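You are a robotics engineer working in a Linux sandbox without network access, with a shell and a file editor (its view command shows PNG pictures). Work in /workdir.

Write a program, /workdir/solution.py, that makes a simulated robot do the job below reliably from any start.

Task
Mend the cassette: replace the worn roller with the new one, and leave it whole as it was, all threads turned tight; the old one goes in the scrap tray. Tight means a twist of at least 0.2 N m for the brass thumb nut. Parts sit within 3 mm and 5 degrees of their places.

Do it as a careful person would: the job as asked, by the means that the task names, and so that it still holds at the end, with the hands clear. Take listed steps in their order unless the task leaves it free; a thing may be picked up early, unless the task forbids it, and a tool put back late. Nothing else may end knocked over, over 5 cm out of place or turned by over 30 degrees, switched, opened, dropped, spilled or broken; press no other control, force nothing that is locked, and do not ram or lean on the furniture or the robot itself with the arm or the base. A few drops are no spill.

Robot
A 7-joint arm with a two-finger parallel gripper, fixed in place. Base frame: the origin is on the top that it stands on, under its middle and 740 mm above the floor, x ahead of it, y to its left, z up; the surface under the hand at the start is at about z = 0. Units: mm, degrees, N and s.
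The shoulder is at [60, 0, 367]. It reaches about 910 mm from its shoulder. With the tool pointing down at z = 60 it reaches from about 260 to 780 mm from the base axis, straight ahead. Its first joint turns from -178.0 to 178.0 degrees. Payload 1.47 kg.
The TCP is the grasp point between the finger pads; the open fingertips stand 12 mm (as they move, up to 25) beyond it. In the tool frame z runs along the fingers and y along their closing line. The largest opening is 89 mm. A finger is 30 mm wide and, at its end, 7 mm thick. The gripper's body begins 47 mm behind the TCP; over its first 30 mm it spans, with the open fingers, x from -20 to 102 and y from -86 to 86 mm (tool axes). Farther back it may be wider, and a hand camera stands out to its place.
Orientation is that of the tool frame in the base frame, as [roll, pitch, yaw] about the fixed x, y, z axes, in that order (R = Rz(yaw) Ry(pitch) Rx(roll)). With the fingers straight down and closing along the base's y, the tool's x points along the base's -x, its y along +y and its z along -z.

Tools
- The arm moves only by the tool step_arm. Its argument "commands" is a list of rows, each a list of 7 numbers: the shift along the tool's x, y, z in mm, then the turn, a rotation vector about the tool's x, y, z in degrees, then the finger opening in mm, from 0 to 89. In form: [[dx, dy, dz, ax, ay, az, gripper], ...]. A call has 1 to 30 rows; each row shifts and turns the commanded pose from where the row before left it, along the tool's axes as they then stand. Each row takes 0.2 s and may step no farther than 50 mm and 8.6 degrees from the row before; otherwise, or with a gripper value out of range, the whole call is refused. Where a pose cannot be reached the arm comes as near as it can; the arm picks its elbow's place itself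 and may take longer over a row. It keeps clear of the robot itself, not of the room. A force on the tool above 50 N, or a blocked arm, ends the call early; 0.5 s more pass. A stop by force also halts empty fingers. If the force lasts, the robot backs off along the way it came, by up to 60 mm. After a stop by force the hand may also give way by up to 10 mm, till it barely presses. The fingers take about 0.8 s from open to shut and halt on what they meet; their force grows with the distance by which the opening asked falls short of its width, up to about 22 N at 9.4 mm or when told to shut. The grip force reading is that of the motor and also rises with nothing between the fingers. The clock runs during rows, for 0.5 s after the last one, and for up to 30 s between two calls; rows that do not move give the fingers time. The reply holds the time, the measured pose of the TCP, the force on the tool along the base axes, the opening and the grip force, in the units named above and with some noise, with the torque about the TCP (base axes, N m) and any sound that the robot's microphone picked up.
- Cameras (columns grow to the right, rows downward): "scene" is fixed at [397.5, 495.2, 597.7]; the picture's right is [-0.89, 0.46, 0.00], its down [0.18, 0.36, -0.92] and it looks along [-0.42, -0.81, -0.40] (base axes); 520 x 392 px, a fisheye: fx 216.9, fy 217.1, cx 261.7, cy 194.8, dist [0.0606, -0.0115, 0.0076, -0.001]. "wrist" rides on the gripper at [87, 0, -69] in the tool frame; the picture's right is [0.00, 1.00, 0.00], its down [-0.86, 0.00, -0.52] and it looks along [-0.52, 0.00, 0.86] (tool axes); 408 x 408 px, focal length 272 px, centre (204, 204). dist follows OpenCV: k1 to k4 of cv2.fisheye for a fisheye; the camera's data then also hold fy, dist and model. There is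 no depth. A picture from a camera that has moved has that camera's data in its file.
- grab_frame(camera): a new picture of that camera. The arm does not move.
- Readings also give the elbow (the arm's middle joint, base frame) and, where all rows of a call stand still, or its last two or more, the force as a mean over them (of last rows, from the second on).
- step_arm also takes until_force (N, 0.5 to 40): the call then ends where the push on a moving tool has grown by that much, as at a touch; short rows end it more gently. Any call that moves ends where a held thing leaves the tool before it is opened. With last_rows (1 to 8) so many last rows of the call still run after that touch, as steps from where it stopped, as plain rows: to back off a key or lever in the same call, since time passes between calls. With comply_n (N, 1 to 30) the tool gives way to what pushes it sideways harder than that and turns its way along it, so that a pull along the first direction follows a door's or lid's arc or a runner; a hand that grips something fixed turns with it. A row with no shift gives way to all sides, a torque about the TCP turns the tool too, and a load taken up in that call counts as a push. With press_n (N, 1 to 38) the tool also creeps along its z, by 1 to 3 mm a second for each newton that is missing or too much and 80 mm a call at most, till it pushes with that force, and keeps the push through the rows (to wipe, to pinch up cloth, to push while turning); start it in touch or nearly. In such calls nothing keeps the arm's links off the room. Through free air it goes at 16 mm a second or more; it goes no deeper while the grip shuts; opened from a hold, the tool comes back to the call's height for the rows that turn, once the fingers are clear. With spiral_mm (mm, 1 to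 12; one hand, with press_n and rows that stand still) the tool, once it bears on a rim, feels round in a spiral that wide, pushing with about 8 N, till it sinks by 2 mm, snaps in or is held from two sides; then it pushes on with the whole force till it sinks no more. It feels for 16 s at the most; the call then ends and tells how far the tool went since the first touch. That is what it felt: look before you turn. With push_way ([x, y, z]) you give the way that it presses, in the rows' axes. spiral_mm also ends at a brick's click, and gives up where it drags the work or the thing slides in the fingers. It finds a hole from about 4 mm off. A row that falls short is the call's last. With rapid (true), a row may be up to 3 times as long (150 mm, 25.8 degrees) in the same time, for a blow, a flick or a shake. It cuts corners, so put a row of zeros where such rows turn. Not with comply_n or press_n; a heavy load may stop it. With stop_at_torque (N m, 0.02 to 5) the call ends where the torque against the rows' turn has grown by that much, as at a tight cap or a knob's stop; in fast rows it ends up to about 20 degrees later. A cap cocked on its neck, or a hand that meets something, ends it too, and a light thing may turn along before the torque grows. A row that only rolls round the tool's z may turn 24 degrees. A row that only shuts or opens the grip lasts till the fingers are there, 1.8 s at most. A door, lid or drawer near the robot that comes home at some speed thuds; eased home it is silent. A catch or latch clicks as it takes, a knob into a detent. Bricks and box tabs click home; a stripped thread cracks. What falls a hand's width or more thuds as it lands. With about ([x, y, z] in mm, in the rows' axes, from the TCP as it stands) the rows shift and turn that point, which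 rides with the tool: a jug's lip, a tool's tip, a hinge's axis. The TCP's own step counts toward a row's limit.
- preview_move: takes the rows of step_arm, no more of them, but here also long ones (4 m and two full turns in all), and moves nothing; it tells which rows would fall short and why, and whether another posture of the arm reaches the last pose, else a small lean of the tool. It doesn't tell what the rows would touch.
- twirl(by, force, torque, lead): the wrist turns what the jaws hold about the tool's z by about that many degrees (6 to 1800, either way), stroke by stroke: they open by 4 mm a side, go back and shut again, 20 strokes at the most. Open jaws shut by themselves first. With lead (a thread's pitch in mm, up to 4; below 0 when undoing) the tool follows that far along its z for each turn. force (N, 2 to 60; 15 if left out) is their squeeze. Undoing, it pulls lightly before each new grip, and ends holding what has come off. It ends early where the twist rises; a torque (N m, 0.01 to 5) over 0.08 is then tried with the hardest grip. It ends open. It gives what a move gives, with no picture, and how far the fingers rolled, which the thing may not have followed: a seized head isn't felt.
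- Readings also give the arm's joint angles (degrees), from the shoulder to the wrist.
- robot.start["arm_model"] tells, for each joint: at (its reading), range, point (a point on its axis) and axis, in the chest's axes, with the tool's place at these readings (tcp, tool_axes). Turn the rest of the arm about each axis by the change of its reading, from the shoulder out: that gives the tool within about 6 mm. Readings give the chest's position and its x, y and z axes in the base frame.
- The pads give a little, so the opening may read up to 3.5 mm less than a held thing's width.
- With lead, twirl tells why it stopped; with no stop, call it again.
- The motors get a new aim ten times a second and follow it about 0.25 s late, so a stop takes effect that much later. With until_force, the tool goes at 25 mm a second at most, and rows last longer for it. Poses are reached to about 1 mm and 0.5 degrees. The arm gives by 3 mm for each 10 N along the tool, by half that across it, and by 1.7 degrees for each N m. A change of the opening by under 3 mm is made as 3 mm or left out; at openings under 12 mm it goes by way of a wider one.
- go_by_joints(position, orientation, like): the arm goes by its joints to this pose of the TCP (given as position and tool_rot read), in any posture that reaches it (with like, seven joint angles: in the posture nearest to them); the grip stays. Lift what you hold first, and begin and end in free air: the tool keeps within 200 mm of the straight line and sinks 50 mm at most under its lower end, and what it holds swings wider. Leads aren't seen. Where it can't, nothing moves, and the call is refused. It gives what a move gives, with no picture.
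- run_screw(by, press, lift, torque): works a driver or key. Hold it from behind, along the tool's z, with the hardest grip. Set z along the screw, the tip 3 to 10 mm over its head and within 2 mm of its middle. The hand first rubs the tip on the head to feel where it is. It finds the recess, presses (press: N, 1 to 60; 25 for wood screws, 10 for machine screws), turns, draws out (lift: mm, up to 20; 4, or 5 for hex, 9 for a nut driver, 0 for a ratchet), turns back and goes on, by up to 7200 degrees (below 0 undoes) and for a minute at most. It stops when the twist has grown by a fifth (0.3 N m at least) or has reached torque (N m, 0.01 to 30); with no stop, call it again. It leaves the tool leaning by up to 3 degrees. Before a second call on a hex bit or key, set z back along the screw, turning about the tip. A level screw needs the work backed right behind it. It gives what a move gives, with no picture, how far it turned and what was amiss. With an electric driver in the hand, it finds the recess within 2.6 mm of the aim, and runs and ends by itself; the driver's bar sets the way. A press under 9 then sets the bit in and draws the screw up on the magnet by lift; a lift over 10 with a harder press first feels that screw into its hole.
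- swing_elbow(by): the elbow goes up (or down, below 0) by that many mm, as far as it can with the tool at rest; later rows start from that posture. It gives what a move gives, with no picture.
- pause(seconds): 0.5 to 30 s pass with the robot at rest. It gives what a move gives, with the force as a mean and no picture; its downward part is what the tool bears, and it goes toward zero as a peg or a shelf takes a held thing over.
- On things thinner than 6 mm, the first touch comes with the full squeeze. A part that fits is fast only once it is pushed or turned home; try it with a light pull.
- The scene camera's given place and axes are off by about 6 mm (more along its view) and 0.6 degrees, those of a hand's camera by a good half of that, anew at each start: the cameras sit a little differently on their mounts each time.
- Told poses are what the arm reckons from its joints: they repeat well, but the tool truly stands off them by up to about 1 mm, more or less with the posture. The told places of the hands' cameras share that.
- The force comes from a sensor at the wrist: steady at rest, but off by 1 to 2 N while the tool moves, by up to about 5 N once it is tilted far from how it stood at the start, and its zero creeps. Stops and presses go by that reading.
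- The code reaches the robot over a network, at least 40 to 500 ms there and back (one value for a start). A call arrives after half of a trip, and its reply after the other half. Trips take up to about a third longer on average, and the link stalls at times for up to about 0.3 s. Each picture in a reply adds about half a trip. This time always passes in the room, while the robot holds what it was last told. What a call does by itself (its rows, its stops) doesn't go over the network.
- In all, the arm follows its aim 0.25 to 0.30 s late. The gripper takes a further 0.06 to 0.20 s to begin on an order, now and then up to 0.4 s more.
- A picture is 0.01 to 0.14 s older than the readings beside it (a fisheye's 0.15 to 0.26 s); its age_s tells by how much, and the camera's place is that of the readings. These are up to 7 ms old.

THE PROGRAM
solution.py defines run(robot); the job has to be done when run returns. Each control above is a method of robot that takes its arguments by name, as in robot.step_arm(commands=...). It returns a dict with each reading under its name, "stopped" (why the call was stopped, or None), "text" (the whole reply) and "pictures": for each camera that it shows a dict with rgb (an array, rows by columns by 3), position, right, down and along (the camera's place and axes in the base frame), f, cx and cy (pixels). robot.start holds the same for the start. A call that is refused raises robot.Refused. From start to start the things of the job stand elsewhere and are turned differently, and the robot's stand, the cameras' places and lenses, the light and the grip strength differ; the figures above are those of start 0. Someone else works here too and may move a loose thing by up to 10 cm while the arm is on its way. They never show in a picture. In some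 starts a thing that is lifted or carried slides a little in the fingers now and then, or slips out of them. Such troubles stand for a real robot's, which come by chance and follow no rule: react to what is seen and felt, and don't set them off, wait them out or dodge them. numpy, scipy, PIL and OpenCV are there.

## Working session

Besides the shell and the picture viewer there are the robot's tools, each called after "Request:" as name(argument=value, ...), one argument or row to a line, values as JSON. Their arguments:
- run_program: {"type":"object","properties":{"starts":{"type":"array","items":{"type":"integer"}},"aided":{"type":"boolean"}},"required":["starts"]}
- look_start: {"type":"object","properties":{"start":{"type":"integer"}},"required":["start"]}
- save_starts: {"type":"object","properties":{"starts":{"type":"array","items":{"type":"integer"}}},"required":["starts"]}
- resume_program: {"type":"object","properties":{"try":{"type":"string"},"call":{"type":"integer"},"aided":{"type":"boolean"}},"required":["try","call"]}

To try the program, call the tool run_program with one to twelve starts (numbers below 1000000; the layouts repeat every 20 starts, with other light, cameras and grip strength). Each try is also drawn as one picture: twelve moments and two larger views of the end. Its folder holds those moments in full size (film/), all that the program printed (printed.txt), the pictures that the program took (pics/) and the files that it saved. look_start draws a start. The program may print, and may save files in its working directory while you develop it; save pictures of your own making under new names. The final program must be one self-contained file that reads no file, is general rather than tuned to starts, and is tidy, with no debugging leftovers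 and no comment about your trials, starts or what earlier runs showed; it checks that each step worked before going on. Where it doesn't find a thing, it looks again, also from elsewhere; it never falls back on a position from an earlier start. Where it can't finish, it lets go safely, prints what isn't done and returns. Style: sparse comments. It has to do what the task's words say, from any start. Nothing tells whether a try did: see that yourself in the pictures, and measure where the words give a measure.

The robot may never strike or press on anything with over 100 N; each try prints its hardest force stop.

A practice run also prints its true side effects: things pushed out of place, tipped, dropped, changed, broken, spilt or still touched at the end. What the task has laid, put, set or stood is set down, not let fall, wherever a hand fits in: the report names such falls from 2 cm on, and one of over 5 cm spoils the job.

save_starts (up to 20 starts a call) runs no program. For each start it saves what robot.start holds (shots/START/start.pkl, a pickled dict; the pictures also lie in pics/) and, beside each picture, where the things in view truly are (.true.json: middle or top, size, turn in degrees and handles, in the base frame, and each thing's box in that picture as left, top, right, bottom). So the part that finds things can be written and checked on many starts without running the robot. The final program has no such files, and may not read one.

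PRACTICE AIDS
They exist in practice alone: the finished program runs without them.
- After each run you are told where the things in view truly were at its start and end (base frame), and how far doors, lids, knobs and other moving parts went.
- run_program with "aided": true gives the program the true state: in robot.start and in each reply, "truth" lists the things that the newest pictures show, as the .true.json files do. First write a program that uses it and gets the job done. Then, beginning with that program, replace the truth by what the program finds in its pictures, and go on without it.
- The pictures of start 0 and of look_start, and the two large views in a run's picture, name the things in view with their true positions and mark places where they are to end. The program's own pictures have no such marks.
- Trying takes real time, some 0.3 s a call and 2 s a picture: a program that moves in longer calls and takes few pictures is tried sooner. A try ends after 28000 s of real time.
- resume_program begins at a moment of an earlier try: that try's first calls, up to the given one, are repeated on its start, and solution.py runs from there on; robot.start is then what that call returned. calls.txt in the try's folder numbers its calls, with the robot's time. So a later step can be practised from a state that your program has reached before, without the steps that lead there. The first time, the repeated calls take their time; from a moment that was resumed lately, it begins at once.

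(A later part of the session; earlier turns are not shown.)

```bash
cd /workdir && sed -n '331,$p' src/d_job.py; cat src/z_dev.py; cat ev.sh lg.sh tl.py
```

```text
        shift = min((length * way for length in (12, 32) for way in ways), key=cost)
        top = flat(*part.frame[:2, 3], body[:, 2].max() + SHUT_TIP, yaw_of(self.cassette))
        tool = min((top @ flat(*offset, turn) @ FLIP for offset in grid((0, -12, 12), (0, -12, 12), 0)
                    for turn in range(0, 360, 90)),
                   key=lambda tool: 60 * self.blockage(part, tool, 0) + 5 * apart(tool, top) + self.inconvenience(tool))
        arm.grip(0)
        self.travel(self.above(tool))
        if arm.feel(raised(tool, 10), 5, 5) or arm.feel(raised(tool, -8), 2, 3):
            arm.run([[*shift @ arm.aim[:3, :3] / 8, 0, 0, 0, 0]] * 8, press_n=4)
            arm.aim, part.frame = arm.pose, pose(shift) @ part.frame
        self.rise()

    def close_on(self, part, tool, opening):
        """Grips the part from above; False if something was in the way or the width is wrong."""
        arm, kind = self.arm, part.kind
        arm.grip(opening)
        self.travel(within_reach(at_height(tool, max(self.table + EMPTY_Z, tool[2, 3] + 30))))
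        if arm.feel(raised(tool, 12), 5, 5) or arm.feel(tool, 2, 5):
            arm.go(raised(arm.aim, 1))
        if arm.aim[2, 3] - tool[2, 3] < min(kind.rest, 6):
            arm.grip(0)
            width = arm.reading['width']
            x, z, pitch = between_pads(kind, inverse(arm.pose) @ part.frame)
            if abs(width - kind.width) < 2.5:
                self.held = x, z, pitch, 0.0
                return True
            if abs(width - 2 * kind.rest) < 2.5:
                self.held = x, z, pitch * (kind is BAR), 90.0
                return True
            arm.grip(opening)
        self.rise()
        return False

    def lift(self, part):
        """Lifts the gripped part; lets it be and gives False if it is caught on something."""
        arm, start = self.arm, self.arm.aim.copy()
        arm.load, arm.load_width = part, arm.reading['width']
        caught = self.on_cassette(part.frame, 30) and arm.feel(raised(start, part.kind.engage + 4), 3, 10)
        if caught:
            arm.feel(start)
            self.let_go()
        else:
            self.rise()
        return not caught

    def take_from_seat(self, part):
        if part.kind is NUT:
            return self.unscrew(part)
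        tool = self.best_tool(raised(part.seat, part.kind.hold), (0, 180))
        return self.close_on(part, tool, part.kind.width + 12) and self.lift(part)

    def pick_up(self, part):
        """Takes the part from wherever it is. One that was lost over its seat may have fallen in."""
        felt, misses, tried = False, 0, []
        for _ in range(10):
            if part.frame is part.seat:
                if self.take_from_seat(part):
                    return
                part.frame, felt = part.seat.copy(), True
                continue
            view = self.find(part)
            if not felt and apart(part.frame, part.seat) < (45 if view is None else 4):
                part.frame = part.seat
                continue
            if view is None:
                part.frame = self.search(part, tried)
                tried.append(part.frame)
                continue
            grip = self.plan_grip(part, part.frame, view)
            if misses == 2 or (misses == 0 and self.blockage(part, *grip) > 5):
                self.drag(part)
            elif self.close_on(part, *grip) and self.lift(part):
                return
            misses = (misses + 1) % 3
        raise Failed('the %s could not be picked up' % part.name)

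    def held_well(self, part):
        off = np.subtract(self.held, (0, part.kind.hold, 0, 0))
        return (np.abs(off) < (*part.kind.play, 1)).all() and (part.kind is not BAR or off[1] > -3.5)

    def measure_held(self, part):
        """Updates the part's place between the pads from a picture; False if it is not clear."""
        x, z, pitch, roll = self.held
        if roll == 90 or abs(pitch) > 25 or abs(x) > 20:
            return False
        view = View(self.picture(), self.camera, np.zeros_like(self.camera.fingers))
        held = fit_held(part.kind, view, self.arm.pose, x, z, pitch)
        self.held = held or self.held
        return held is not None

    # Putting

    def let_go(self):
        self.arm.load = None
        self.arm.grip(self.arm.load_width + 11)
        self.rise()

    def lower(self, part, tool, floor):
        """Lowers the part until it rests on the floor and lets go; False if something is in the way."""
        arm = self.arm
        doubt = 7 if self.measure_held(part) else 20
        tool = at_height(tool, floor + self.hang(tool))
        touched = arm.feel(raised(tool, doubt + 8), 5) or arm.feel(at_height(tool, floor + 15))
        if not touched or arm.pose[2, 3] - tool[2, 3] > doubt:
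            self.rise()
            return False
        rests = arm.pose @ held_pose(*self.held)
        part.frame = flat(*rests[:2, 3], floor + part.kind.rest, yaw_of(rests))
        self.let_go()
        return True

    def free_place(self, part, near, avoid=()):
        reserved = [Part(other.name, other.kind, frame) for other, frame in self.places.items() if other is not part]
        return self.ground.place_for(part.kind, near, self.others(part) + reserved + list(avoid))

    def room_to_lean(self, part):
        """The place on the mat with the most room for the hand to lean both ways along its x."""
        area = grid(np.arange(-200, 151, 14), np.arange(-70, 71, 14), 0)
        weights = (100 / (10 + np.linalg.norm(area, axis=1))) ** 2

        def cost(place):
            points = apply(place, area)
            taken = 1 - self.ground.at(self.ground.bare, points) + (self.heights(part, points) > self.table + 1)
            taking, leaving = leaning(place, TAKING_LEAN), leaning(place, LEAVING_LEAN)
            wrist = pose(SHOULDER + wrist_of(taking))
            cramped = (max(370 - apart(wrist, pose(SHOULDER)), 0) + max(110 - self.room_at(wrist), 0)
                       + max(150 - self.room_at(place), 0) + self.crowding(taking) + self.crowding(leaving))
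            used = sum(apart(place, before) < 50 for before in self.walked)
            return weights @ taken + cramped + 20 * used + 0.1 * apart(place, self.arm.aim)

        return min((flat(*SHOULDER[:2], self.table, bearing) @ flat(reach, 0, 0, turn) for reach in (420, 490, 560)
                    for bearing in range(-120, 121, 5) for turn in range(-90, 91, 30)), key=cost)

    def turn_over(self, nut):
        """Walks an upturned nut over its rim: twice it is taken leaning one way and left leaning the other."""
        arm, place = self.arm, self.room_to_lean(nut)
        self.walked.append(place)
        tool = place @ inverse(held_pose(*self.held[:3]))
        self.travel(self.above(tool))
        if not self.lower(nut, tool, self.table):
            return False
        taking, leaving = leaning(place, TAKING_LEAN), leaning(place, LEAVING_LEAN)
        for _ in range(2):
            arm.feel(raised(leaning(place, 0), 9), 5, 6)
            arm.line(raised(taking, 9), 5)
            arm.feel(raised(taking, -5), 1, 3)
            arm.go(raised(arm.aim, 1.5))
            arm.grip(0)
            if not self.has_nut():
                break
            arm.load = nut
            arm.go(raised(taking, 25))
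            arm.go(raised(leaving, 30))
            arm.feel(raised(leaving, 5), 1, 3)
            arm.load = None
            arm.grip(NUT.width + 7)
            arm.go(raised(arm.aim, 6))
        self.let_go()
        return True

    def park(self, part):
        """Sets the part down on bare mat. One that is held askew is tipped so that it falls flat."""
        blocked = [copy(part)] if self.held[1] < part.kind.hold - 2.5 else []
        for _ in range(4):
            self.places[part] = self.free_place(part, self.places.get(part, self.arm.aim), blocked)
            self.measure_held(part)
            x, z, pitch, roll = self.held
            if roll == 180 and self.turn_over(part):
                return False
            turns = (0, 180) if part.kind is BAR else range(0, 360, 30)
            tool = self.best_tool(self.places[part], turns, held_pose(x, z, np.clip(pitch, -38, 15), min(roll, 35)))
            self.travel(self.above(tool))
            if self.lower(part, tool, self.table):
                return True
            blocked.append(Part(part.name, part.kind, self.places[part]))
        raise Failed('the %s could not be put down' % part.name)

    def insert(self, part):
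        """Lowers the held part into its seat, feeling round if it is blocked; True once it is in."""
        arm, kind = self.arm, part.kind
        if kind is NUT:
            self.measure_held(part)
        if not self.held_well(part):
            return False
        tool = self.best_tool(part.seat, range(0, 360, 30) if kind is NUT else (0, 180), held_pose(*self.held))
        seat = flat(*part.seat[:2, 3], part.seat[2, 3] + THREAD * (kind is NUT), yaw_of(tool))
        aside = self.local(arm.aim)[1]
        gate = pose(np.copysign(LANE_Y, aside) * self.cassette[:3, 1]) @ tool
        if kind is ROLLER and abs(aside) > LANE_Y - 10 and self.crowding(self.above(gate)) < 40 and not self.is_tight(gate):
            self.travel(self.above(gate))
        self.travel(self.above(tool))
        for dx, dy in NUDGES:
            if not (self.measure_held(part) and self.held_well(part)):
                break
            trial = seat @ pose((dx, dy, 0)) @ inverse(held_pose(*self.held))
            arm.go(raised(trial, kind.engage + 4))
            arm.feel(raised(trial, -3), 1.2, 4)
            if arm.pose[2, 3] - trial[2, 3] < 2.5:
                part.frame = part.seat
                return True
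            arm.go(at_height(arm.aim, trial[2, 3] + kind.engage + 4))
        self.rise()
        return False

    def seat(self, part):
        done = self.insert(part)
        if done:
            self.let_go()
        return done

    def lay_in_tray(self, roller):
        """Takes the roller round by the cassette's free side and sets it down in the tray."""
        arm = self.arm
        self.measure_held(roller)
        x, z, _, _ = self.held
        tool = self.best_tool(self.tray.frame, range(0, 360, 90), held_pose(x, z))
        for frame in (arm.aim, tool):
            shift = self.free_side * LANE_Y - self.local(frame)[1]
            lane = pose(shift * self.cassette[:3, 1]) @ frame
            if shift * self.free_side > 0 and self.room_at(lane) > 70:
                self.travel(self.above(lane))
        if apart(tool, arm.aim) > 150:
            self.travel(self.above(tool))
        arm.go(at_height(tool, self.table + OVER_RIM + self.hang(tool)))
        return self.lower(roller, tool, self.table + TRAY_FLOOR)

    def attempt(self, part, put):
        """Picks the part up and puts it; False if it had to be parked instead or slipped out."""
        arm = self.arm
        try:
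            self.pick_up(part)
            if put(part):
                return True
            if arm.load is not None:
                self.park(part)
        except Dropped:
            part.frame = raised(arm.pose @ held_pose(*self.held), 10)
            self.let_go()
        return False

    def bring(self, part, put):
        if not any(self.attempt(part, put) for _ in range(12)):
            raise Failed('the %s could not be brought to its place' % part.name)

    # Threads

    def centre_on(self, nut, height):
        """Sets the open fingers round the nut on its stud; False if something is in the way."""
        self.arm.grip(NUT.width + 11)
        self.arm.raise_elbow()
        tool = flat(*nut.seat[:2, 3], nut.seat[2, 3] + height + NUT.hold, yaw_of(self.arm.aim)) @ FLIP
        return not self.arm.feel(tool, 2, 6)

    def has_nut(self):
        return abs(self.arm.reading['width'] - NUT.width) < 3

    def unscrew(self, nut):
        """Undoes the nut, with a light pull after each stroke, and lifts it off; False if it is not there."""
        arm, height = self.arm, 0.0
        arm.grip(NUT.width + 11)
        self.travel(self.above(self.best_tool(nut.seat, range(0, 360, 30))))
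        for _ in range(16):
            if not self.centre_on(nut, height):
                break
            unloaded = arm.force[2]
            rows = arm.roll_rows(STROKE / 2 - arm.wrist_angle) + arm.grip_rows(0) + arm.roll_rows(-STROKE)
            arm.run(rows + arm.shift_rows(-3.2) + arm.shift_rows(0, 2))
            if not self.has_nut():
                break
            height = min(height + THREAD_PITCH * STROKE / 360, THREAD + 0.4)
            self.held = (0.0, NUT.hold + height - THREAD, 0.0, 0.0)
            if arm.force[2] - unloaded > -3.5:
                if self.lift(nut):
                    return True
            else:
                arm.run(arm.shift_rows(arm.aim[2, 3] - nut.seat[2, 3] - NUT.hold - height) + arm.grip_rows(NUT.width + 11))
        arm.grip(NUT.width + 11)
        self.rise()
        return False

    def screw_on(self, nut):
        """Starts the held nut on its stud, runs it down and tightens it; False if it does not run true."""
        arm, height, tries = self.arm, THREAD, 0
        if not self.insert(nut):
            return False
        arm.load, self.twists[nut] = None, 0.0
        for _ in range(16):
            self.centre_on(nut, height)
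            arm.roll_to(-STROKE / 2)
            stopped = arm.run(arm.grip_rows(0) + arm.shift_rows(1.0) + arm.roll_rows(STROKE, 12), stop_at_torque=0.1)
            if not self.has_nut():
                raise Dropped()
            height = max(height - THREAD_PITCH * STROKE / 360, 0.0)
            if stopped:
                self.twists[nut] = max(self.twists[nut], self.tighten(nut, height))
                tries += 1
            if self.twists[nut] > TIGHT + 0.04:
                break
        self.let_go()
        if tries and height < 2:
            return True
        self.pick_up(nut)
        return False

    def tighten(self, nut, height):
        """Turns in small steps and gives the greatest twist; it comes in waves as the pads creep."""
        arm = self.arm
        self.centre_on(nut, height)
        arm.roll_to(np.clip(arm.wrist_angle, -100, 60))
        unloaded, peak = arm.reading['moment'][2], 0.0
        arm.grip(0)
        for _ in range(36):
            arm.run(arm.roll_rows(2))
            peak = max(peak, arm.reading['moment'][2] - unloaded)
            if peak > TIGHT + 0.08:
                break
        return peak

    # The steps

    def look_over(self):
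        wide, close = self.survey()
        cassette = self.cassette
        self.ground = Ground(wide, cassette)
        self.slot = worn_slot(close, cassette)
        if self.slot is None:
            raise Failed('no roller looks worn')
        self.free_side = max((1, -1), key=lambda side: self.room_at(cassette @ flat(0, side * 130, 0)))
        for y in (self.free_side * BAR_Y, -self.free_side * BAR_Y):
            self.nuts.append(Part('thumb nut', NUT, seat=cassette @ flat(0, y, NUT_TOP - NUT.rest)))
            self.bars.append(Part('keeper bar', BAR, seat=cassette @ flat(0, y, BAR_TOP - BAR.rest)))
        self.worn.seat = self.new.seat = cassette @ flat(self.slot, 0, AXLE_Z, 90)
        self.parts = self.nuts + self.bars + [self.worn]
        for part in self.parts:
            part.frame = part.seat
        for part in (self.new, self.tray):
            part.frame = self.spot(part, wide, cassette, 550)
            if part.frame is None:
                part.frame = self.search(part)
            self.parts.append(part)
        for part in self.nuts + self.bars[::-1]:
            self.places[part] = self.free_place(part, cassette @ flat(0, self.free_side * BAR_Y, 0))

    def take_off(self, parts):
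        for part in parts:
            self.bring(part, self.park)

    def put_on(self, parts, put):
        for part in parts[::-1]:
            self.bring(part, put)
            self.places.pop(part, None)

    def tray_is_filled(self):
        for _ in range(3):
            view = self.find(self.tray)
            if view is not None:
                inside = Plan(at_height(self.tray.frame, self.table + TRAY_FLOOR + ROLLER_RADIUS), 46, 2.0)
                return inside.share([view], 'plain')[0].mean() > 0.1
            self.tray.frame = self.search(self.tray)
        raise Failed('the tray was not found')

    def scrap(self):
        for _ in range(8):
            if self.tray_is_filled() and self.worn.frame is not self.worn.seat:
                self.parts.remove(self.worn)
                return
            self.attempt(self.worn, self.lay_in_tray)
        raise Failed('the worn roller could not be brought to the tray')

    def inspect(self):
        views = self.look_along(self.cassette, NEAR_Z)
        if min(self.twists.values()) < TIGHT:
            raise Failed('a thumb nut took a twist of only %.2f N m' % min(self.twists.values()))
        if not all(any(find_hole(view, self.cassette @ pose(mark), 3) is not None for view in views) for mark in MARKS):
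            raise Failed('a bar or nut does not look seated')
        if worn_slot(views, self.cassette) is not None:
            raise Failed('the rollers do not look alike')

    def steps(self):
        return [('find the parts', self.look_over),
                ('take off the thumb nuts', lambda: self.take_off(self.nuts)),
                ('take off the keeper bars', lambda: self.take_off(self.bars)),
                ('put the worn roller in the tray', self.scrap),
                ('put in the new roller', lambda: self.put_on([self.new], self.seat)),
                ('put back the keeper bars', lambda: self.put_on(self.bars, self.seat)),
                ('screw on the thumb nuts', lambda: self.put_on(self.nuts, self.screw_on)),
                ('check the cassette', self.inspect)]

    def withdraw(self):
        """Puts down what is still held, on bare mat or else right there, and takes the hand clear."""
        arm = self.arm
        with suppress(Failed, Dropped, self.robot.Refused):
            if arm.load is not None:
                self.park(arm.load)
        with suppress(Dropped):
            if arm.load is not None:
                arm.feel(at_height(arm.aim, self.table), 4)
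        arm.load = None
        arm.grip(max(arm.opening, min(arm.reading['width'] + 11, OPEN)))
        arm.line(within_reach(at_height(arm.aim, max(arm.aim[2, 3], NEAR_Z))), 25)


def run(robot):
    job = Job(robot)
    steps = job.steps()
    try:
        while steps:
            steps[0][1]()
            steps.pop(0)
        print('Done. Twists: %.2f and %.2f N m.' % tuple(job.twists.values()))
    except (Failed, robot.Refused) as error:
        print('Stopped: %s. Not done: %s.' % (error, '; '.join(name for name, _ in steps)))
    job.withdraw()


# ---- dev hooks ----
import pickle as _pickle, time as _time, traceback as _tb, sys as _sys
np.set_printoptions(precision=2, suppress=True, linewidth=250)
_LOG = []
_INJECT = {}
_SEED = 0
_UPTURN = False
def _log(*a):
    with open('log.txt', 'a') as f: print(*a, file=f)
class _Spy:
    def __init__(s, robot):
        s._r = robot; s.start = robot.start; s.Refused = robot.Refused; s.calls = [('start', {}, robot.start)]; s.truth = None; s.truths = []
        s.job = None; s.budget = None; s.count = {}; s.rng = np.random.default_rng(int(robot.start['pictures']['wrist']['rgb'].sum()) + _SEED)
    def inject(s, name, kw):
        arm = s.job.arm if s.job else None
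        if not _INJECT or arm is None or name != 'step_arm': return None
        if arm.load is None:
            s.budget = None; return None
        if s.budget is None:
            key = (arm.load, s.job.phase); n = s.count.get(key, 0)
            p = _INJECT.get(arm.load.name.split()[-1], 0) if n == 0 else 0
            s.count[key] = n + 1
            s.budget = (s.rng.uniform(5, 130) if s.job.phase == 'off' or s.rng.random() < 0.3 else -s.rng.uniform(3, 110)) if s.rng.random() < p else 1e9
        rows = kw['commands']; frame = arm.aim.copy()
        for k, row in enumerate(rows):
            before = frame; frame = frame @ pose(row[:3], row[3:6]); length = np.linalg.norm(row[:3])
            if s.budget >= 0:
                hit = s.budget < length; part = s.budget / max(length, 1e-9); s.budget -= length
            else:
                d0, d1 = (np.linalg.norm((f @ held_pose(*s.job.held))[:3, 3] - arm.load.seat[:3, 3]) - 12 for f in (before, frame))
                hit = d1 < -s.budget; part = np.clip((d0 + s.budget) / max(d0 - d1, 1e-9), 0, 1)
            if hit:
                s.budget = 1e9; w = min(arm.load_width + 8, 89)
                k2 = max(k - 1, 0)
                new = rows[:k2] + [r[:6] + [w] for r in rows[k2:k + 2]] + [[0] * 6 + [w]] * 2
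                s._r.step_arm(commands=new[:30], **({'until_force': kw['until_force']} if 'until_force' in kw else {}))
                r = dict(s._r.step_arm(commands=[[0, 0, -12, 0, 0, 0, w], [0] * 6 + [w]]))
                r['width'] = 0.0; r['stopped'] = 'INJECTED drop'; kw.pop('until_force', None)
                _log('INJECT', arm.load.name, s.job.phase, 'at', s.job.local(before @ held_pose(*s.job.held)).round() * (1, s.job.free_side, 1))
                arm.doubt = 1; s.force_told = True
                return r
    def __getattr__(s, name):
        def call(**kw):
            fr = _sys._getframe(1); names = []
            while fr and len(names) < 7:
                if fr.f_code.co_name not in ('run', 'line', '_w', '_arun2', '_sight2', '_park2', '_put_on2', 'take_from_seat', 'look_over', '<lambda>', 'steps', 'bring', 'attempt', '<genexpr>', '<listcomp>', 'take_off', 'put_on', '<module>') and fr.f_globals is globals(): names.append(fr.f_code.co_name)
                fr = fr.f_back
            r = s.inject(name, kw) or getattr(s._r, name)(**kw)
            keep = dict(r)
            if 'pictures' in r and r['pictures']:
                keep['pictures'] = {k: {**v, 'rgb': cv2.imencode('.png', v['rgb'])[1]} for k, v in r['pictures'].items()}
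            s.calls.append((name, kw, keep))
            n = len(s.calls) - 1; where = '<'.join(names)
            if name == 'grab_frame':
                s.truth = r.get('truth'); s.truths = (s.truths + [s.truth or []])[-4:]
                _log(n, 'PIC', where, [(t['name'][:6], t['centre'], t['yaw'], t['tilt']) for t in (s.truth or []) if 'centre' in t and t['name'].startswith(('brass', 'keeper', 'worn', 'roller')) and t['name'] != 'roller stand' and not (t['name'] == 'roller' and t['centre'][2] == 44)] if 'around' not in where else '')
            elif 'position' in r:
                _log(n, 't%.0f' % r['time'], where, len(kw.get('commands', [])), r['position'], r['tool_rot'], 'F', r.get('mean force', r['wrist_force']), 'M', r['moment'][2], 'w', r['width'], r['grip_force'], 'j', [int(j) for j in r['joint angles']], (r['stopped'] or '')[:110], *[l for l in r['text'].split('\n') if 'sound' in l.lower() or 'heard' in l.lower()])
            else:
                _log(n, name, where, r['text'][:400])
            return r
        return call
def _fmt(x):
    if isinstance(x, np.ndarray) and x.shape == (4, 4): return '<%s y%.1f X%s Z%s>' % (x[:3, 3].round(1), yaw_of(x), x[:3, 0], x[:3, 2]) if x[2, 2] < 0.999 and x[2, 2] > -0.999 else '<%s y%.1f>' % (x[:3, 3].round(1), yaw_of(x))
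    if isinstance(x, Part): return x.name
    if isinstance(x, (tuple, list)): return '(' + ','.join(_fmt(y) for y in x[:4]) + ')'
    if isinstance(x, float): return '%.2f' % x
    return type(x).__name__ if isinstance(x, (View, Kind)) or callable(x) else str(x)
def _wrap(cls, name):
    f = getattr(cls, name)
    def _w(self, *a, **k):
        t = _time.process_time()
        try: r = f(self, *a, **k)
        except Exception as e:
            _log('  ##', name, _fmt(a[:1]), 'RAISED', repr(e)); raise
        _log('  ##', name, _fmt(a[:1]), '->', _fmt(r), 'held', _fmt(getattr(self, 'held', None)), 'cpu %.1f' % (_time.process_time() - t))
        return r
    setattr(cls, name, _w)
for _n in 'touch_nut spot sight search close_on lift measure_held lower insert unscrew screw_on tighten attempt tray_is_filled free_place inspect drag turn_over room_to_lean'.split():
    if hasattr(Job, _n): _wrap(Job, _n)
_init = Job.__init__
def _init2(self, robot):
    _init(self, robot); robot.job = self; self.phase = 'off'
Job.__init__ = _init2
_put_on = Job.put_on
def _put_on2(self, *a):
    self.phase = 'on'; return _put_on(self, *a)
Job.put_on = _put_on2
_park = Job.park
def _park2(self, part):
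    if _UPTURN and part is self.nuts[0] and not getattr(self, 'flipped', False):
        self.flipped = True; self.measure_held(part); self.turn_over(part); self.find(part); return True
    return _park(self, part)
Job.park = _park2
_arun = Arm.run
def _arun2(self, *a, **k):
    try: return _arun(self, *a, **k)
    except Dropped:
        if self.reading['stopped'] == 'INJECTED drop': self.aim = self.pose
        raise
Arm.run = _arun2
_sight = Job.sight
def _sight2(self, part, views, near):
    r = _sight(self, part, views, near)
    T = [t for t in (self.robot.truth or []) if 'centre' in t and t['name'].split()[-1] == part.name.split()[-1] and (t['name'] == 'worn roller') == (part.kind is WORN)]
    T = [t for t in T if self.may_be(part, pose(t['centre'])) and not (t['name'] == 'roller' and abs(t['centre'][2] - 44) < 1 and abs(self.local(pose(t['centre']))[0] - self.slot) > 20)]
    _log('SIGHT', len(self.robot.calls) - 1, part.name, 'truth', [((self.local(pose(t['centre'])) * (1, self.free_side, 1)).round().tolist(), round(wrap(t['yaw'] - yaw_of(self.cassette))), t['tilt']) for t in T], 'err', None if r is None else min([(r[:3, 3] - t['centre']).round(1).tolist() for t in T] or [[]], key=np.linalg.norm))
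    _SIGHTS.append(dict(n=len(self.robot.calls) - 1, name=part.name, near=near, truth=T, mount=self.camera.mount, cassette=self.cassette, slot=self.slot, others=[(o.name, o.frame) for o in self.others(part)], room=self.ground.room.astype(np.float16)))
    return r
_SIGHTS = []
Job.sight = _sight2
_run = run
def run(robot):
    spy = _Spy(robot)
    try:
        _run(spy)
    except Exception:
        _log(_tb.format_exc()); print(_tb.format_exc()[-600:])
    finally:
        _pickle.dump(spy.calls, open('calls.pkl', 'wb')); _pickle.dump(_SIGHTS, open('sights.pkl', 'wb'))
#!/bin/bash
# ev.sh RUN... : events of runs
for r in "$@"; do echo "== $r"; awk '/^[0-9]+ /{n=$1} /left the tool|INJECT |## (sight|search|drag|turn_over|room_to)|## (attempt|insert|screw_on|unscrew|lower|close_on|lift).*(False|RAISED)|SIGHT|Traceback/{print n": "$0}' runs/$r/log.txt | sed -E -e 's/ cpu .*//' -e 's/ F \[.*held thing left.*/ LEFT/' | cut -c1-${W:-150}; done
#!/bin/bash
# lg.sh RUN from to : compact log lines by call number
awk -v a=$2 -v b=${3:-99999} '/^[0-9]+ /{n=$1} n>=a && n<=b' runs/$1/log.txt | sed -E -e 's/ held .* cpu/ cpu/' -e 's/; the commanded pose.*//' -e 's/the force on the tool changed by as much as was asked/TOUCH/' -e 's/(PIC [a-z_<]*) .*/\1/' -e 's/<pick_up//; s/picture<//; s/pictures_around<//' | grep -vE '^[0-9]+ (PIC|t[0-9]+ roll_to<)look_around|^[0-9]+ PIC look_around' | cut -c1-${W:-190}
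import sys,pickle,time,json,glob; sys.path.insert(0,'src')
import numpy as np,cv2
np.set_printoptions(precision=2,suppress=True,linewidth=200)
def load(run,n):
    b=f'runs/{run}/pics/{n:03d}_wrist'
    d=json.load(open(b+'.json')); d['rgb']=cv2.imread(b+'.png')[...,::-1].copy(); return d
def nums(run): return [int(f.split('/')[-1].split('_')[0]) for f in sorted(glob.glob(f'runs/{run}/pics/*wrist.png'))]
def calls(run):
    c=pickle.load(open(f'runs/{run}/calls.pkl','rb'))
    for _,_,r in c:
        for k,v in (r.get('pictures') or {}).items():
            if v['rgb'].ndim!=3: v['rgb']=cv2.imdecode(v['rgb'],1)
    return c
```

```bash
cd /workdir && ./ev.sh 022_start8; ./lg.sh 022_start8 170
```

```text
== 022_start8
68: INJECT thumb nut off at [ 0. 32. 88.]
72:   ## attempt (thumb nut) -> False held (-0.47,21.70,0.00,0.00)
84:   ## sight (thumb nut) -> None held (-0.47,21.70,0.00,0.00)
84: SIGHT 84 thumb nut truth [] err None
91:   ## unscrew (thumb nut) -> False held (-0.47,21.70,0.00,0.00)
104:   ## sight (thumb nut) -> None held (-0.47,21.70,0.00,0.00)
104: SIGHT 104 thumb nut truth [] err None
114:   ## sight (thumb nut) -> None held (-0.47,21.70,0.00,0.00)
114: SIGHT 114 thumb nut truth [] err None
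124:   ## sight (thumb nut) -> None held (-0.47,21.70,0.00,0.00)
124: SIGHT 124 thumb nut truth [] err None
134:   ## sight (thumb nut) -> None held (-0.47,21.70,0.00,0.00)
134: SIGHT 134 thumb nut truth [] err None
144:   ## sight (thumb nut) -> None held (-0.47,21.70,0.00,0.00)
144: SIGHT 144 thumb nut truth [] err None
154:   ## sight (thumb nut) -> None held (-0.47,21.70,0.00,0.00)
154: SIGHT 154 thumb nut truth [] err None
164:   ## sight (thumb nut) -> None held (-0.47,21.70,0.00,0.00)
164: SIGHT 164 thumb nut truth [] err None
173:   ## sight (thumb nut) -> None held (-0.47,21.70,0.00,0.00)
173: SIGHT 173 thumb nut truth [] err None
185:   ## sight (thumb nut) -> None held (-0.47,21.70,0.00,0.00)
185: SIGHT 185 thumb nut truth [] err None
195:   ## sight (thumb nut) -> None held (-0.47,21.70,0.00,0.00)
195: SIGHT 195 thumb nut truth [] err None
205:   ## sight (thumb nut) -> None held (-0.47,21.70,0.00,0.00)
205: SIGHT 205 thumb nut truth [] err None
207:   ## search (thumb nut) RAISED Failed('the arm could not get where it had to')
207:   ## attempt (thumb nut) RAISED Failed('the arm could not get where it had to')
  ## spot (thumb nut) -> None cpu 0.0
  ## sight (thumb nut) -> None cpu 0.1
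SIGHT 173 thumb nut truth [] err None
174 t302 raise_elbow<untwist<travel<look_around<search 0 [460.5, 120.8, 299.8] [-180.0, 0.2, -178.6] F [0.0, 0.1, 0.3] M -0.01 w 88.6 0.2 j [79, -16, -59, 130, -16, 59, -151] 
175 t304 go<untwist<travel<look_around<search 3 [460.2, 119.9, 420.8] [179.8, 0.3, -178.6] F [0.3, 0.5, 0.2] M -0.01 w 88.6 0.1 j [76, -21, -50, 114, -16, 79, -150] 
176 t306 untwist<travel<look_around<search 0 [460.3, 119.6, 420.1] [179.8, 0.3, -178.5] F [-0.1, 0.2, 0.3] M -0.01 w 88.6 0.1 j [29, -12, -11, 114, -2, 77, -162] 
177 t310 go<travel<look_around<search 15 [-80.5, 340.2, 300.9] [-179.9, -0.2, -147.6] F [0.6, 0.0, 0.4] M -0.01 w 88.6 0.1 j [90, -19, 20, 139, 7, 58, -106] 
  ## spot (thumb nut) -> None cpu 0.0
  ## sight (thumb nut) -> None cpu 0.1
SIGHT 185 thumb nut truth [] err None
186 t320 untwist<travel<look_around<search 0 [-80.2, 340.3, 300.4] [-179.8, 0.0, -34.4] F [0.3, 0.1, 0.4] M -0.01 w 88.6 0.1 j [108, -18, 4, 139, 1, 58, 145] 
187 t323 go<travel<look_around<search 6 [-81.4, 558.4, 299.2] [179.5, 0.2, 4.4] F [0.4, 0.3, 0.0] M -0.01 w 88.6 0.0 j [104, 22, 0, 92, 0, 65, 99] 
  ## spot (thumb nut) -> None cpu 0.0
  ## sight (thumb nut) -> None cpu 0.0
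SIGHT 195 thumb nut truth [] err None
196 t333 untwist<travel<look_around<search 0 [-81.5, 558.2, 299.7] [-179.8, 0.0, -114.4] F [-0.1, 0.2, 0.2] M -0.01 w 88.6 0.0 j [101, 21, 3, 93, -1, 65, -140] 
197 t338 go<travel<look_around<search 23 [303.7, -113.0, 300.0] [-179.8, -0.2, 75.1] F [0.0, 0.1, 0.1] M -0.01 w 88.6 0.1 j [19, -51, -37, 154, -29, 73, -72] 
  ## spot (thumb nut) -> None cpu 0.0
  ## sight (thumb nut) -> None cpu 0.1
SIGHT 205 thumb nut truth [] err None
206 t351 go<travel<look_around<search 10 [627.2, 114.6, 298.5] [179.9, 0.0, -90.3] F [-0.3, -0.4, -0.6] M -0.02 w 88.6 0.1 j [-7, 23, 23, 92, -10, 66, 108] stopped in row 10: the force on th
207 t352 go<travel<look_around<search 1 [631.7, 114.5, 297.7] [-177.5, 0.4, -89.8] F [-34.7, -11.3, 1.7] M -0.77 w 85.3 0.0 j [-8, 22, 23, 94, -10, 62, 107] 
  ## search (thumb nut) RAISED Failed('the arm could not get where it had to')
  ## attempt (thumb nut) RAISED Failed('the arm could not get where it had to')
208 t353 withdraw 1 [631.9, 114.8, 297.4] [-177.3, 0.5, -89.9] F [-34.29, -10.87, 1.21] M -0.73 w 85.3 0.0 j [-8, 22, 23, 95, -10, 61, 107] 
```

```bash
cd /workdir && ./lg.sh 022_start7 237 282; grep -n "above 50\|too much\|force on the tool was" runs/022_start7/log.txt | head
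```

```text
  ## sight (keeper bar) -> <[304.7 338.3  59.6] y-90.0 X[-0. -1. -0.] Z[-1.    0.   -0.02]> cpu 0.3
SIGHT 237 keeper bar truth [([-1.0, -24.0, 59.0], -180, 90)] err [0.7, -0.7, 0.6]
238 t434 grip<close_on 1 [266.2, 352.0, 200.3] [-179.8, 0.0, -75.0] F [0.0, 0.09, -0.01] M -0.01 w 30.4 0.1 j [47, 0, 12, 140, 0, 39, 134] 
239 t439 go<travel<close_on 22 [304.6, 338.7, 200.9] [-179.9, -0.1, 90.3] F [-0.2, 0.0, -0.2] M 0.01 w 30.4 0.0 j [41, 1, 12, 138, 0, 40, -35] 
240 t440 go<travel<close_on 2 [304.9, 338.7, 123.0] [-179.9, 0.0, 90.2] F [-0.5, -0.1, -0.4] M 0.01 w 30.4 0.1 j [41, 13, 11, 139, -5, 27, -31] 
241 t442 feel<close_on 6 [304.6, 338.1, 94.2] [-179.9, 0.0, 90.2] F [-0.1, 0.1, 0.1] M 0.01 w 30.4 0.0 j [42, 18, 10, 139, -8, 22, -29] 
242 t443 feel<close_on 6 [304.7, 338.3, 82.1] [-179.9, 0.0, 90.2] F [0.0, 0.4, -0.3] M 0.0 w 30.4 0.0 j [43, 20, 9, 139, -9, 20, -29] 
243 t449 grip<close_on 1 [308.2, 338.2, 81.9] [179.7, -0.2, 89.9] F [4.9, 0.3, -2.27] M 0.0 w 13.5 27.4 j [43, 20, 9, 139, -9, 20, -28] 
244 t451 grip<close_on 1 [308.2, 338.2, 81.8] [179.7, -0.2, 89.9] F [-0.12, 0.02, 0.04] M 0.01 w 30.4 0.0 j [43, 20, 9, 139, -9, 20, -28] 
245 t452 go<rise<close_on 1 [303.9, 337.8, 121.9] [179.7, -0.2, 89.9] F [-0.1, 0.4, -0.1] M 0.01 w 30.4 0.2 j [41, 13, 12, 140, -6, 26, -30] 
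  ## close_on (keeper bar) -> False cpu 0.0
246 t453 grip<look_around<find 1 [304.8, 338.4, 122.1] [179.9, -0.1, 89.9] F [-0.13, 0.1, -0.1] M 0.01 w 88.4 0.0 j [41, 13, 12, 140, -6, 26, -31] 
247 t454 go<travel<look_around<find 2 [304.1, 338.5, 200.4] [179.8, -0.2, 85.3] F [-0.1, 0.3, -0.1] M 0.01 w 88.4 0.0 j [40, 1, 14, 138, 0, 40, -30] 
  ## sight (keeper bar) -> <[305.3 338.8  59.7] y90.0 X[0. 1. 0.] Z[ 1.   -0.    0.01]> cpu 0.3
SIGHT 255 keeper bar truth [([-1.0, -25.0, 59.0], -180, 90)] err [0.3, -0.2, 0.7]
256 t463 grip<close_on 1 [304.1, 338.6, 200.2] [179.9, 0.0, -80.2] F [0.0, 0.3, 0.02] M 0.01 w 29.7 0.1 j [39, 1, 14, 138, 0, 40, 134] 
257 t468 go<travel<close_on 23 [304.3, 338.5, 200.0] [179.9, 0.1, 90.2] F [-0.3, 0.4, 0.0] M 0.0 w 29.7 0.1 j [35, 1, 18, 138, -1, 40, -35] 
258 t469 go<travel<close_on 2 [305.1, 339.1, 122.6] [179.9, 0.1, 90.1] F [-0.1, -0.2, -0.2] M 0.01 w 29.7 0.0 j [41, 13, 11, 139, -6, 27, -31] 
259 t471 feel<close_on 6 [305.1, 338.0, 95.1] [179.9, 0.1, 90.0] F [-0.1, 0.1, 0.1] M -0.01 w 29.7 0.2 j [42, 18, 10, 139, -8, 22, -29] 
260 t473 feel<close_on 7 [305.2, 338.6, 82.9] [179.9, 0.1, 90.0] F [0.1, 0.2, 0.3] M 0.01 w 29.7 0.1 j [43, 20, 9, 139, -10, 20, -28] 
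261 t479 grip<close_on 1 [308.0, 338.8, 82.9] [179.6, 0.0, 89.8] F [4.24, 0.61, -1.96] M 0.01 w 13.5 28.6 j [43, 20, 9, 139, -10, 20, -28] 
262 t481 grip<close_on 1 [308.0, 338.8, 82.9] [179.6, 0.0, 89.8] F [-0.08, 0.09, 0.07] M 0.0 w 30.4 0.1 j [43, 20, 9, 139, -10, 20, -28] 
263 t482 go<rise<close_on 1 [304.7, 338.1, 122.8] [179.9, 0.1, 89.9] F [0.4, 0.0, -0.3] M 0.0 w 30.4 0.0 j [41, 13, 12, 140, -6, 27, -30] 
  ## close_on (keeper bar) -> False cpu 0.0
264 t483 grip<look_around<find 1 [304.7, 338.2, 123.0] [179.9, 0.1, 89.9] F [0.03, 0.26, -0.07] M 0.0 w 88.8 0.0 j [41, 13, 12, 139, -6, 27, -31] 
265 t484 go<travel<look_around<find 2 [304.3, 338.7, 200.4] [179.8, -0.1, 85.3] F [-0.3, 0.4, 0.3] M 0.02 w 88.8 0.1 j [40, 1, 14, 138, 0, 40, -30] 
  ## sight (keeper bar) -> <[305.5 338.7  59.9] y89.9 X[0. 1. 0.] Z[ 1.   -0.    0.01]> cpu 0.3
SIGHT 273 keeper bar truth [([-1.0, -25.0, 59.0], -180, 90)] err [0.5, -0.3, 0.9]
274 t493 grip<drag 1 [304.6, 338.6, 200.4] [179.9, -0.1, -79.9] F [-0.16, 0.14, -0.1] M 0.0 w 0.0 22.7 j [39, 1, 14, 137, 0, 40, 134] 
275 t496 go<travel<drag 11 [305.9, 327.2, 200.2] [179.9, 0.0, 0.1] F [-0.1, 0.4, -0.1] M 0.01 w 0.0 23.0 j [37, 0, 15, 139, 0, 40, 53] 
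276 t497 go<travel<drag 2 [306.0, 326.7, 122.4] [179.8, 0.0, -0.1] F [-0.5, 0.1, 0.1] M 0.02 w 0.0 22.8 j [42, 12, 9, 141, -4, 26, 56] 
277 t499 feel<drag 4 [305.7, 326.8, 103.8] [179.9, 0.0, -0.1] F [-0.1, 0.4, 0.0] M 0.0 w 0.0 23.3 j [43, 15, 8, 141, -6, 23, 57] 
278 t501 feel<drag 10 [306.0, 327.0, 92.1] [179.9, 0.0, 0.0] F [-0.1, 0.0, 0.5] M 0.0 w 0.0 22.5 j [43, 17, 8, 141, -7, 21, 58] stopped in row 8: TOUCH
279 t503 drag 8 [328.4, 304.3, 90.6] [179.9, 0.0, -0.1] F [0.1, 0.2, -0.1] M 0.01 w 0.0 22.5 j [40, 17, 7, 142, -6, 20, 53] 
280 t504 go<rise<drag 1 [327.9, 303.8, 122.6] [179.9, -0.1, -0.1] F [-0.3, 0.2, -0.1] M 0.0 w 0.0 23.1 j [39, 11, 9, 142, -4, 26, 51] 
  ## drag (keeper bar) -> None cpu 0.2
281 t506 grip<look_around<find 1 [328.1, 304.2, 122.5] [179.9, -0.1, -0.1] F [-0.09, 0.28, -0.09] M 0.0 w 88.8 0.0 j [39, 11, 9, 142, -4, 26, 51] 
282 t507 go<travel<look_around<find 2 [327.8, 303.9, 200.7] [180.0, -0.1, 0.0] F [-0.3, 0.0, -0.3] M 0.01 w 88.8 0.0 j [38, 0, 10, 140, 0, 39, 48] 
```

```bash
cd /workdir && ls runs/022_start8 runs/022_start8/film | head -40; cat runs/022_start8/printed.txt | tail -20; ./lg.sh 022_start8 60 92
```

```text
runs/022_start8:
calls.pkl
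calls.txt
film
film.png
log.txt
pics
printed.txt
sights.pkl
solution.py

runs/022_start8/film:
00_0s.png
01_18s.png
02_38s.png
03_66s.png
04_92s.png
05_122s.png
06_151s.png
07_181s.png
08_216s.png
09_268s.png
10_314s.png
11_353s.png
Stopped: the arm could not get where it had to. Not done: take off the thumb nuts; take off the keeper bars; put the worn roller in the tray; put in the new roller; put back the keeper bars; screw on the thumb nuts; check the cassette.
60 t124 unscrew 2 [247.8, 339.5, 90.8] [-179.9, -0.2, -136.8] F [0.3, 0.0, -0.5] M 0.0 w 38.5 0.0 j [29, 17, 28, 144, -23, 21, -144] 
61 t125 feel<centre_on<unscrew 1 [247.7, 339.4, 90.7] [-179.9, -0.2, -136.8] F [0.1, 0.0, -0.5] M 0.0 w 38.5 0.0 j [29, 17, 28, 144, -23, 21, -144] 
62 t133 unscrew 29 [247.4, 339.8, 91.2] [-180.0, 0.2, -137.5] F [3.07, 3.04, -8.47] M -0.03 w 26.6 28.0 j [27, 17, 29, 145, -25, 21, -143] 
63 t134 unscrew 2 [247.3, 339.7, 91.1] [180.0, 0.2, -137.4] F [0.3, 0.3, -0.3] M -0.01 w 38.2 0.0 j [27, 17, 29, 145, -25, 21, -143] 
64 t135 feel<centre_on<unscrew 1 [247.4, 339.8, 91.2] [-180.0, 0.2, -137.5] F [0.3, 0.2, -0.2] M 0.0 w 38.2 0.0 j [27, 17, 29, 145, -25, 21, -143] 
65 t142 unscrew 28 [247.3, 339.9, 94.9] [-179.7, -0.1, -136.7] F [0.32, 0.1, -0.48] M -0.01 w 27.7 28.3 j [27, 17, 29, 144, -23, 22, -144] 
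66 t144 feel<lift<unscrew 4 [247.5, 339.8, 104.3] [-179.7, -0.1, -136.7] F [0.2, 0.3, -0.7] M -0.01 w 27.7 28.3 j [26, 15, 32, 145, -21, 23, -146] 
67 t145 go<rise<lift<unscrew 1 [247.2, 339.6, 109.3] [-179.7, -0.1, -136.7] F [0.1, 0.2, -0.7] M -0.01 w 27.7 27.9 j [25, 14, 33, 145, -19, 24, -147] 
  ## lift (thumb nut) -> True cpu 0.0
  ## unscrew (thumb nut) -> True cpu 0.1
  ## free_place (thumb nut) -> <[154.6 369.6   6.3] y90.2> cpu 0.0
68 PIC measure_held<park
  ## measure_held (thumb nut) -> True cpu 0.0
INJECT thumb nut off at [ 0. 32. 88.]
69 t149 go<travel<park 10 [228.4, 345.8, 121.7] [180.0, 0.2, -151.5] F [0.3, 0.0, -0.3] M -0.01 w 0.0 0.0 j [28, 10, 33, 146, -14, 24, -133] INJECTED drop
70 t151 go<travel<park 3 [228.5, 345.9, 121.7] [180.0, 0.2, -151.5] F [0.28, 0.05, -0.29] M -0.01 w 0.0 22.8 j [28, 10, 33, 146, -14, 24, -133] 
71 t153 grip<let_go 1 [228.5, 345.9, 121.6] [180.0, 0.2, -151.5] F [0.31, 0.07, -0.29] M -0.01 w 38.9 0.1 j [28, 10, 33, 146, -14, 24, -133] 
72 t154 go<rise<let_go 1 [228.3, 346.0, 122.5] [180.0, 0.2, -151.5] F [0.4, 0.1, -0.3] M -0.01 w 38.9 0.0 j [28, 10, 34, 146, -14, 25, -134] 
  ## attempt (thumb nut) -> False cpu 0.1
73 t156 grip<look_around<find 1 [228.3, 345.9, 122.3] [180.0, 0.2, -151.5] F [0.28, 0.08, -0.26] M -0.01 w 88.9 0.0 j [28, 10, 34, 146, -14, 25, -134] 
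74 t157 go<travel<look_around<find 2 [228.5, 345.7, 199.9] [179.9, 0.2, -151.4] F [0.3, 0.3, 0.2] M -0.01 w 88.9 0.1 j [25, -5, 39, 144, 5, 39, -148] 
75 t159 untwist<travel<look_around<find 0 [228.5, 345.0, 199.4] [180.0, 0.1, -151.5] F [0.4, 0.2, 0.1] M -0.01 w 88.9 0.0 j [65, -4, -1, 145, 0, 39, -144] 
76 t161 go<travel<look_around<find 6 [228.8, 346.8, 200.2] [-180.0, 0.2, 164.1] F [0.7, 0.0, -0.2] M -0.01 w 88.9 0.0 j [62, -3, 1, 144, 0, 39, -99] 
  ## sight (thumb nut) -> None cpu 0.2
SIGHT 84 thumb nut truth [] err None
85 t171 grip<unscrew 1 [228.5, 347.3, 200.3] [180.0, -0.1, -71.4] F [0.24, 0.27, -0.38] M 0.0 w 38.5 0.0 j [47, -3, 16, 144, 1, 39, 134] 
86 t175 go<travel<unscrew 14 [247.5, 340.3, 200.1] [-179.9, 0.1, 30.4] F [0.3, 0.1, 0.1] M -0.01 w 38.5 0.0 j [48, -3, 12, 144, 1, 39, 29] 
87 t176 go<travel<unscrew 2 [247.5, 339.9, 121.7] [-179.9, 0.1, 30.2] F [0.5, 0.4, 0.0] M 0.0 w 38.5 0.0 j [48, 9, 11, 146, -4, 24, 34] 
88 t181 feel<centre_on<unscrew 19 [247.6, 339.8, 85.8] [-179.9, 0.1, 30.2] F [0.2, 0.2, -0.3] M 0.0 w 38.5 0.2 j [49, 16, 9, 145, -8, 18, 37] 
89 t187 unscrew 21 [247.2, 339.7, 87.4] [179.7, 0.0, -148.7] F [1.16, 2.44, -6.65] M -0.03 w 5.8 28.1 j [12, 23, 43, 143, -40, 24, -121] 
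90 t189 grip<unscrew 1 [247.2, 339.7, 87.4] [179.7, 0.0, -148.7] F [0.04, 0.31, -0.3] M -0.01 w 38.5 0.1 j [12, 23, 43, 143, -40, 24, -121] 
91 t190 go<rise<unscrew 1 [248.0, 339.5, 122.5] [179.8, 0.0, -148.8] F [0.3, 0.3, 0.1] M -0.01 w 38.5 0.1 j [3, 16, 53, 145, -28, 28, -129] 
  ## unscrew (thumb nut) -> False cpu 0.0
92 t192 grip<look_around<find 1 [248.0, 339.9, 122.7] [179.7, 0.0, -148.8] F [0.15, 0.38, -0.04] M -0.01 w 88.6 0.0 j [3, 16, 53, 144, -28, 28, -129] 
```

View /workdir/runs/022_start8/film.png

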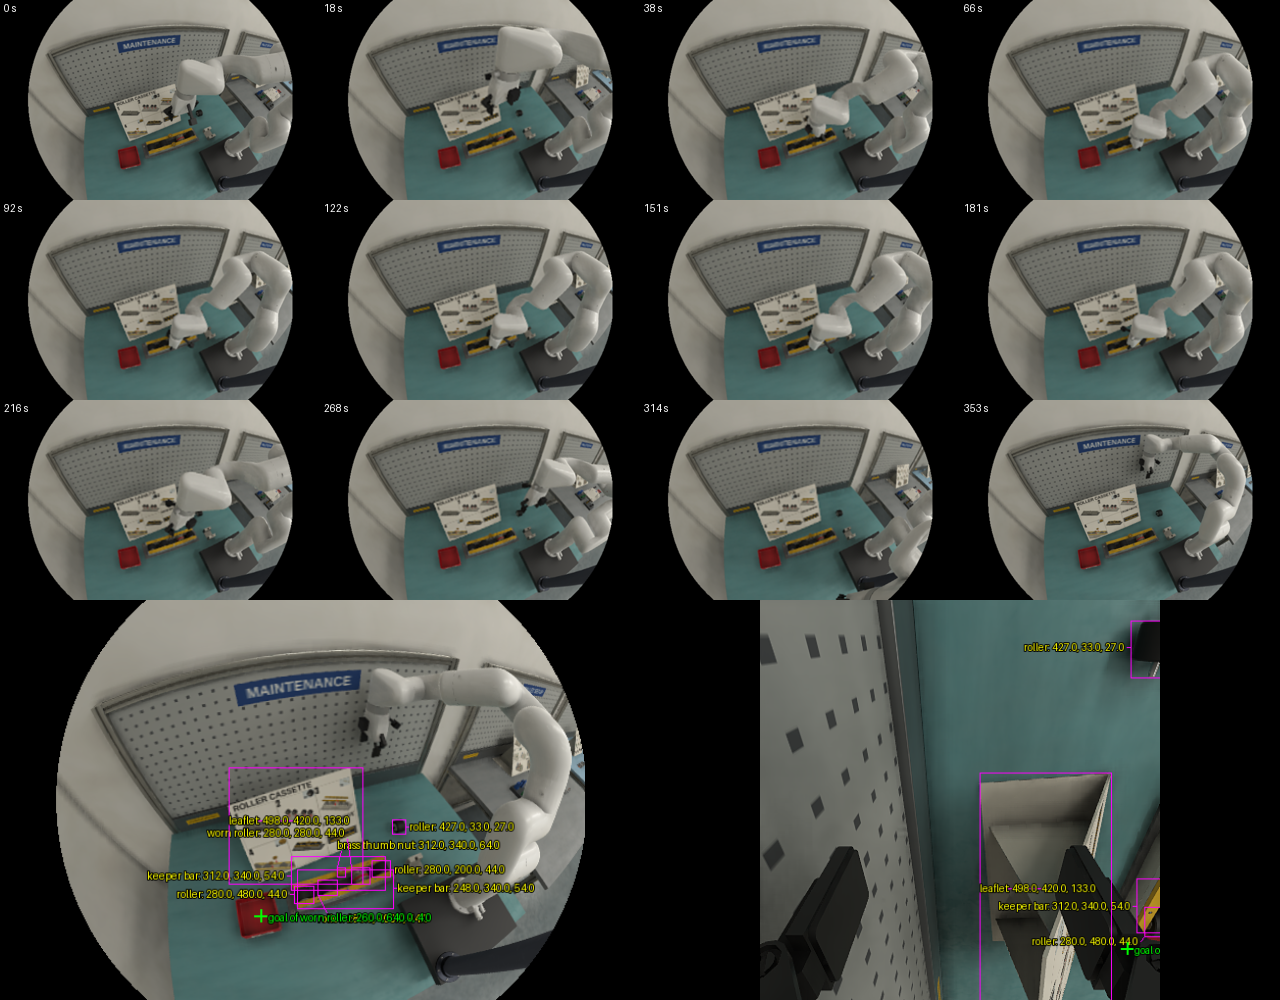

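```bash
cd /workdir && ls runs/*/sights.pkl | tr '\n' ' '; cat t_ground.py | head -50; sed -n 1,40p t_held.py
```

```text
runs/016_start10/sights.pkl runs/016_start2/sights.pkl runs/016_start5/sights.pkl runs/016_start6/sights.pkl runs/018_start10/sights.pkl runs/018_start2/sights.pkl runs/018_start5/sights.pkl runs/018_start6/sights.pkl runs/020_start2/sights.pkl runs/020_start5/sights.pkl runs/020_start6/sights.pkl runs/021_start0/sights.pkl runs/021_start12/sights.pkl runs/021_start15/sights.pkl runs/021_start5/sights.pkl runs/022_start1/sights.pkl runs/022_start3/sights.pkl runs/022_start4/sights.pkl runs/022_start7/sights.pkl runs/022_start8/sights.pkl from t_held import *
def setup(run):
    c,log,cam,cas=camera_of(run)
    end=[int(l.split()[0]) for l in log if 'touch_nut' in l and not l.startswith(' ')][0]
    pre=[View(r['pictures']['wrist'],cam) for i,(n,_,r) in enumerate(c) if n=='grab_frame' and i<end]
    return c,log,cam,cas,[v for v in pre if v.told[2,3]>400],[v for v in pre if v.told[2,3]<400]
if __name__=='__main__':
    ims=[]
    for run in sys.argv[1:]:
        c,log,cam,cas,wide,close=setup(run)
        g=Ground(wide,cas)
        P=Plan(flat(300,200,0),650,2.5)
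        pts=P.points.reshape(-1,3)
        room=np.concatenate([g.at(g.room,pts[k:k+30000]) for k in range(0,len(pts),30000)]).reshape(P.x.shape)
        bare=np.concatenate([g.at(g.bare,pts[k:k+30000]) for k in range(0,len(pts),30000)]).reshape(P.x.shape)
        im=np.dstack([bare*120,bare*160+(np.abs(room-50)<2)*90,(room<0)*200]).astype(np.uint8)
        for x in range(-300,901,100):
            for y in range(-400,801,100): cv2.circle(im,(int((x-300+650)/2.5),int((y-200+650)/2.5)),3 if x==0 and y==0 else 1,(255,255,255),-1)
        im=im[::-1].copy(); cv2.putText(im,run,(5,15),0,.5,(0,255,255)); ims.append(im)
    while len(ims)%2: ims.append(ims[0]*0)
    cv2.imwrite('tmp/m.png',np.vstack([np.hstack(ims[i:i+2]) for i in range(0,len(ims),2)]))
from tl import *
from clean import *
import re
def camera_of(run):
    c=calls(run); log=open(f'runs/{run}/log.txt').read().split('\n')
    pics=[(i,r['pictures']['wrist']) for i,(n,_,r) in enumerate(c) if n=='grab_frame']
    cam=Camera([p for _,p in pics[:4]])
    end=[int(l.split()[0]) for l in log if 'touch_nut' in l and not l.startswith(' ')][0]
    pre=[View(p,cam) for i,p in pics if i<end]
    wide=[v for v in pre if v.told[2,3]>400]; close=[v for v in pre if v.told[2,3]<400]
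    cas=calibrate(close,cam,find_cassette(wide)[1])
    h=float([l for l in log if '## touch_nut' in l][0].split('->')[1].split()[0])
    cas=calibrate(close,cam,raised(cas,h))
    return c,log,cam,cas
def tool_at(c,i):
    while 'position' not in c[i][2]: i-=1
    r=c[i][2]; f=pose(r['position']); f[:3,:3]=Rotation.from_euler('xyz',r['tool_rot'],degrees=True).as_matrix(); return f
def draw(p,v,fr,outs,K=2,half=110,centre=None):
    c=v.project(fr[:3,3]) if centre is None else np.array(centre,float)
    M=np.float32([[1/K,0,c[0]-half],[0,1/K,c[1]-half]])
    t=cv2.warpAffine(p['rgb'][...,::-1],M,(2*half*K,2*half*K),flags=cv2.WARP_INVERSE_MAP|cv2.INTER_CUBIC).copy()
    t=(255*(t/255)**.7).astype(np.uint8)
    for o in outs:
        e=find_edges(v,fr,o,2)
        if e is None: continue
        for q in (v.project(apply(fr,e[0]))-c+half)*K: cv2.circle(t,(int(round(q[0])),int(round(q[1]))),1,(0,0,255),-1)
        for q,k in zip((e[2]-c+half)*K,e[3]):
            if k>7: cv2.circle(t,(int(round(q[0])),int(round(q[1]))),1,(0,255,0),-1)
    return t
if __name__=='__main__':
    data=[]
    for run in sys.argv[1:]:
        c,log,cam,cas=camera_of(run)
        for k,l in enumerate(log):
            if 'PIC picture<measure_held' in l:
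                i=int(l.split()[0]); name=re.search(r'\((.*?)\)',log[k+1]).group(1)
                prev=[x for x in log[:k] if '##' in x and 'held (' in x][-1]
                held=eval(re.search(r'held (\(.*?\))',prev).group(1))
                data.append(dict(run=run,i=i,name=name,held=held,pic=c[i][2]['pictures']['wrist'],tool=tool_at(c,i),cam=cam,truth=c[i][2].get('truth'),ok='True' in log[k+1]))
    pickle.dump(data,open('tmp/held.pkl','wb')); print(len(data))
```

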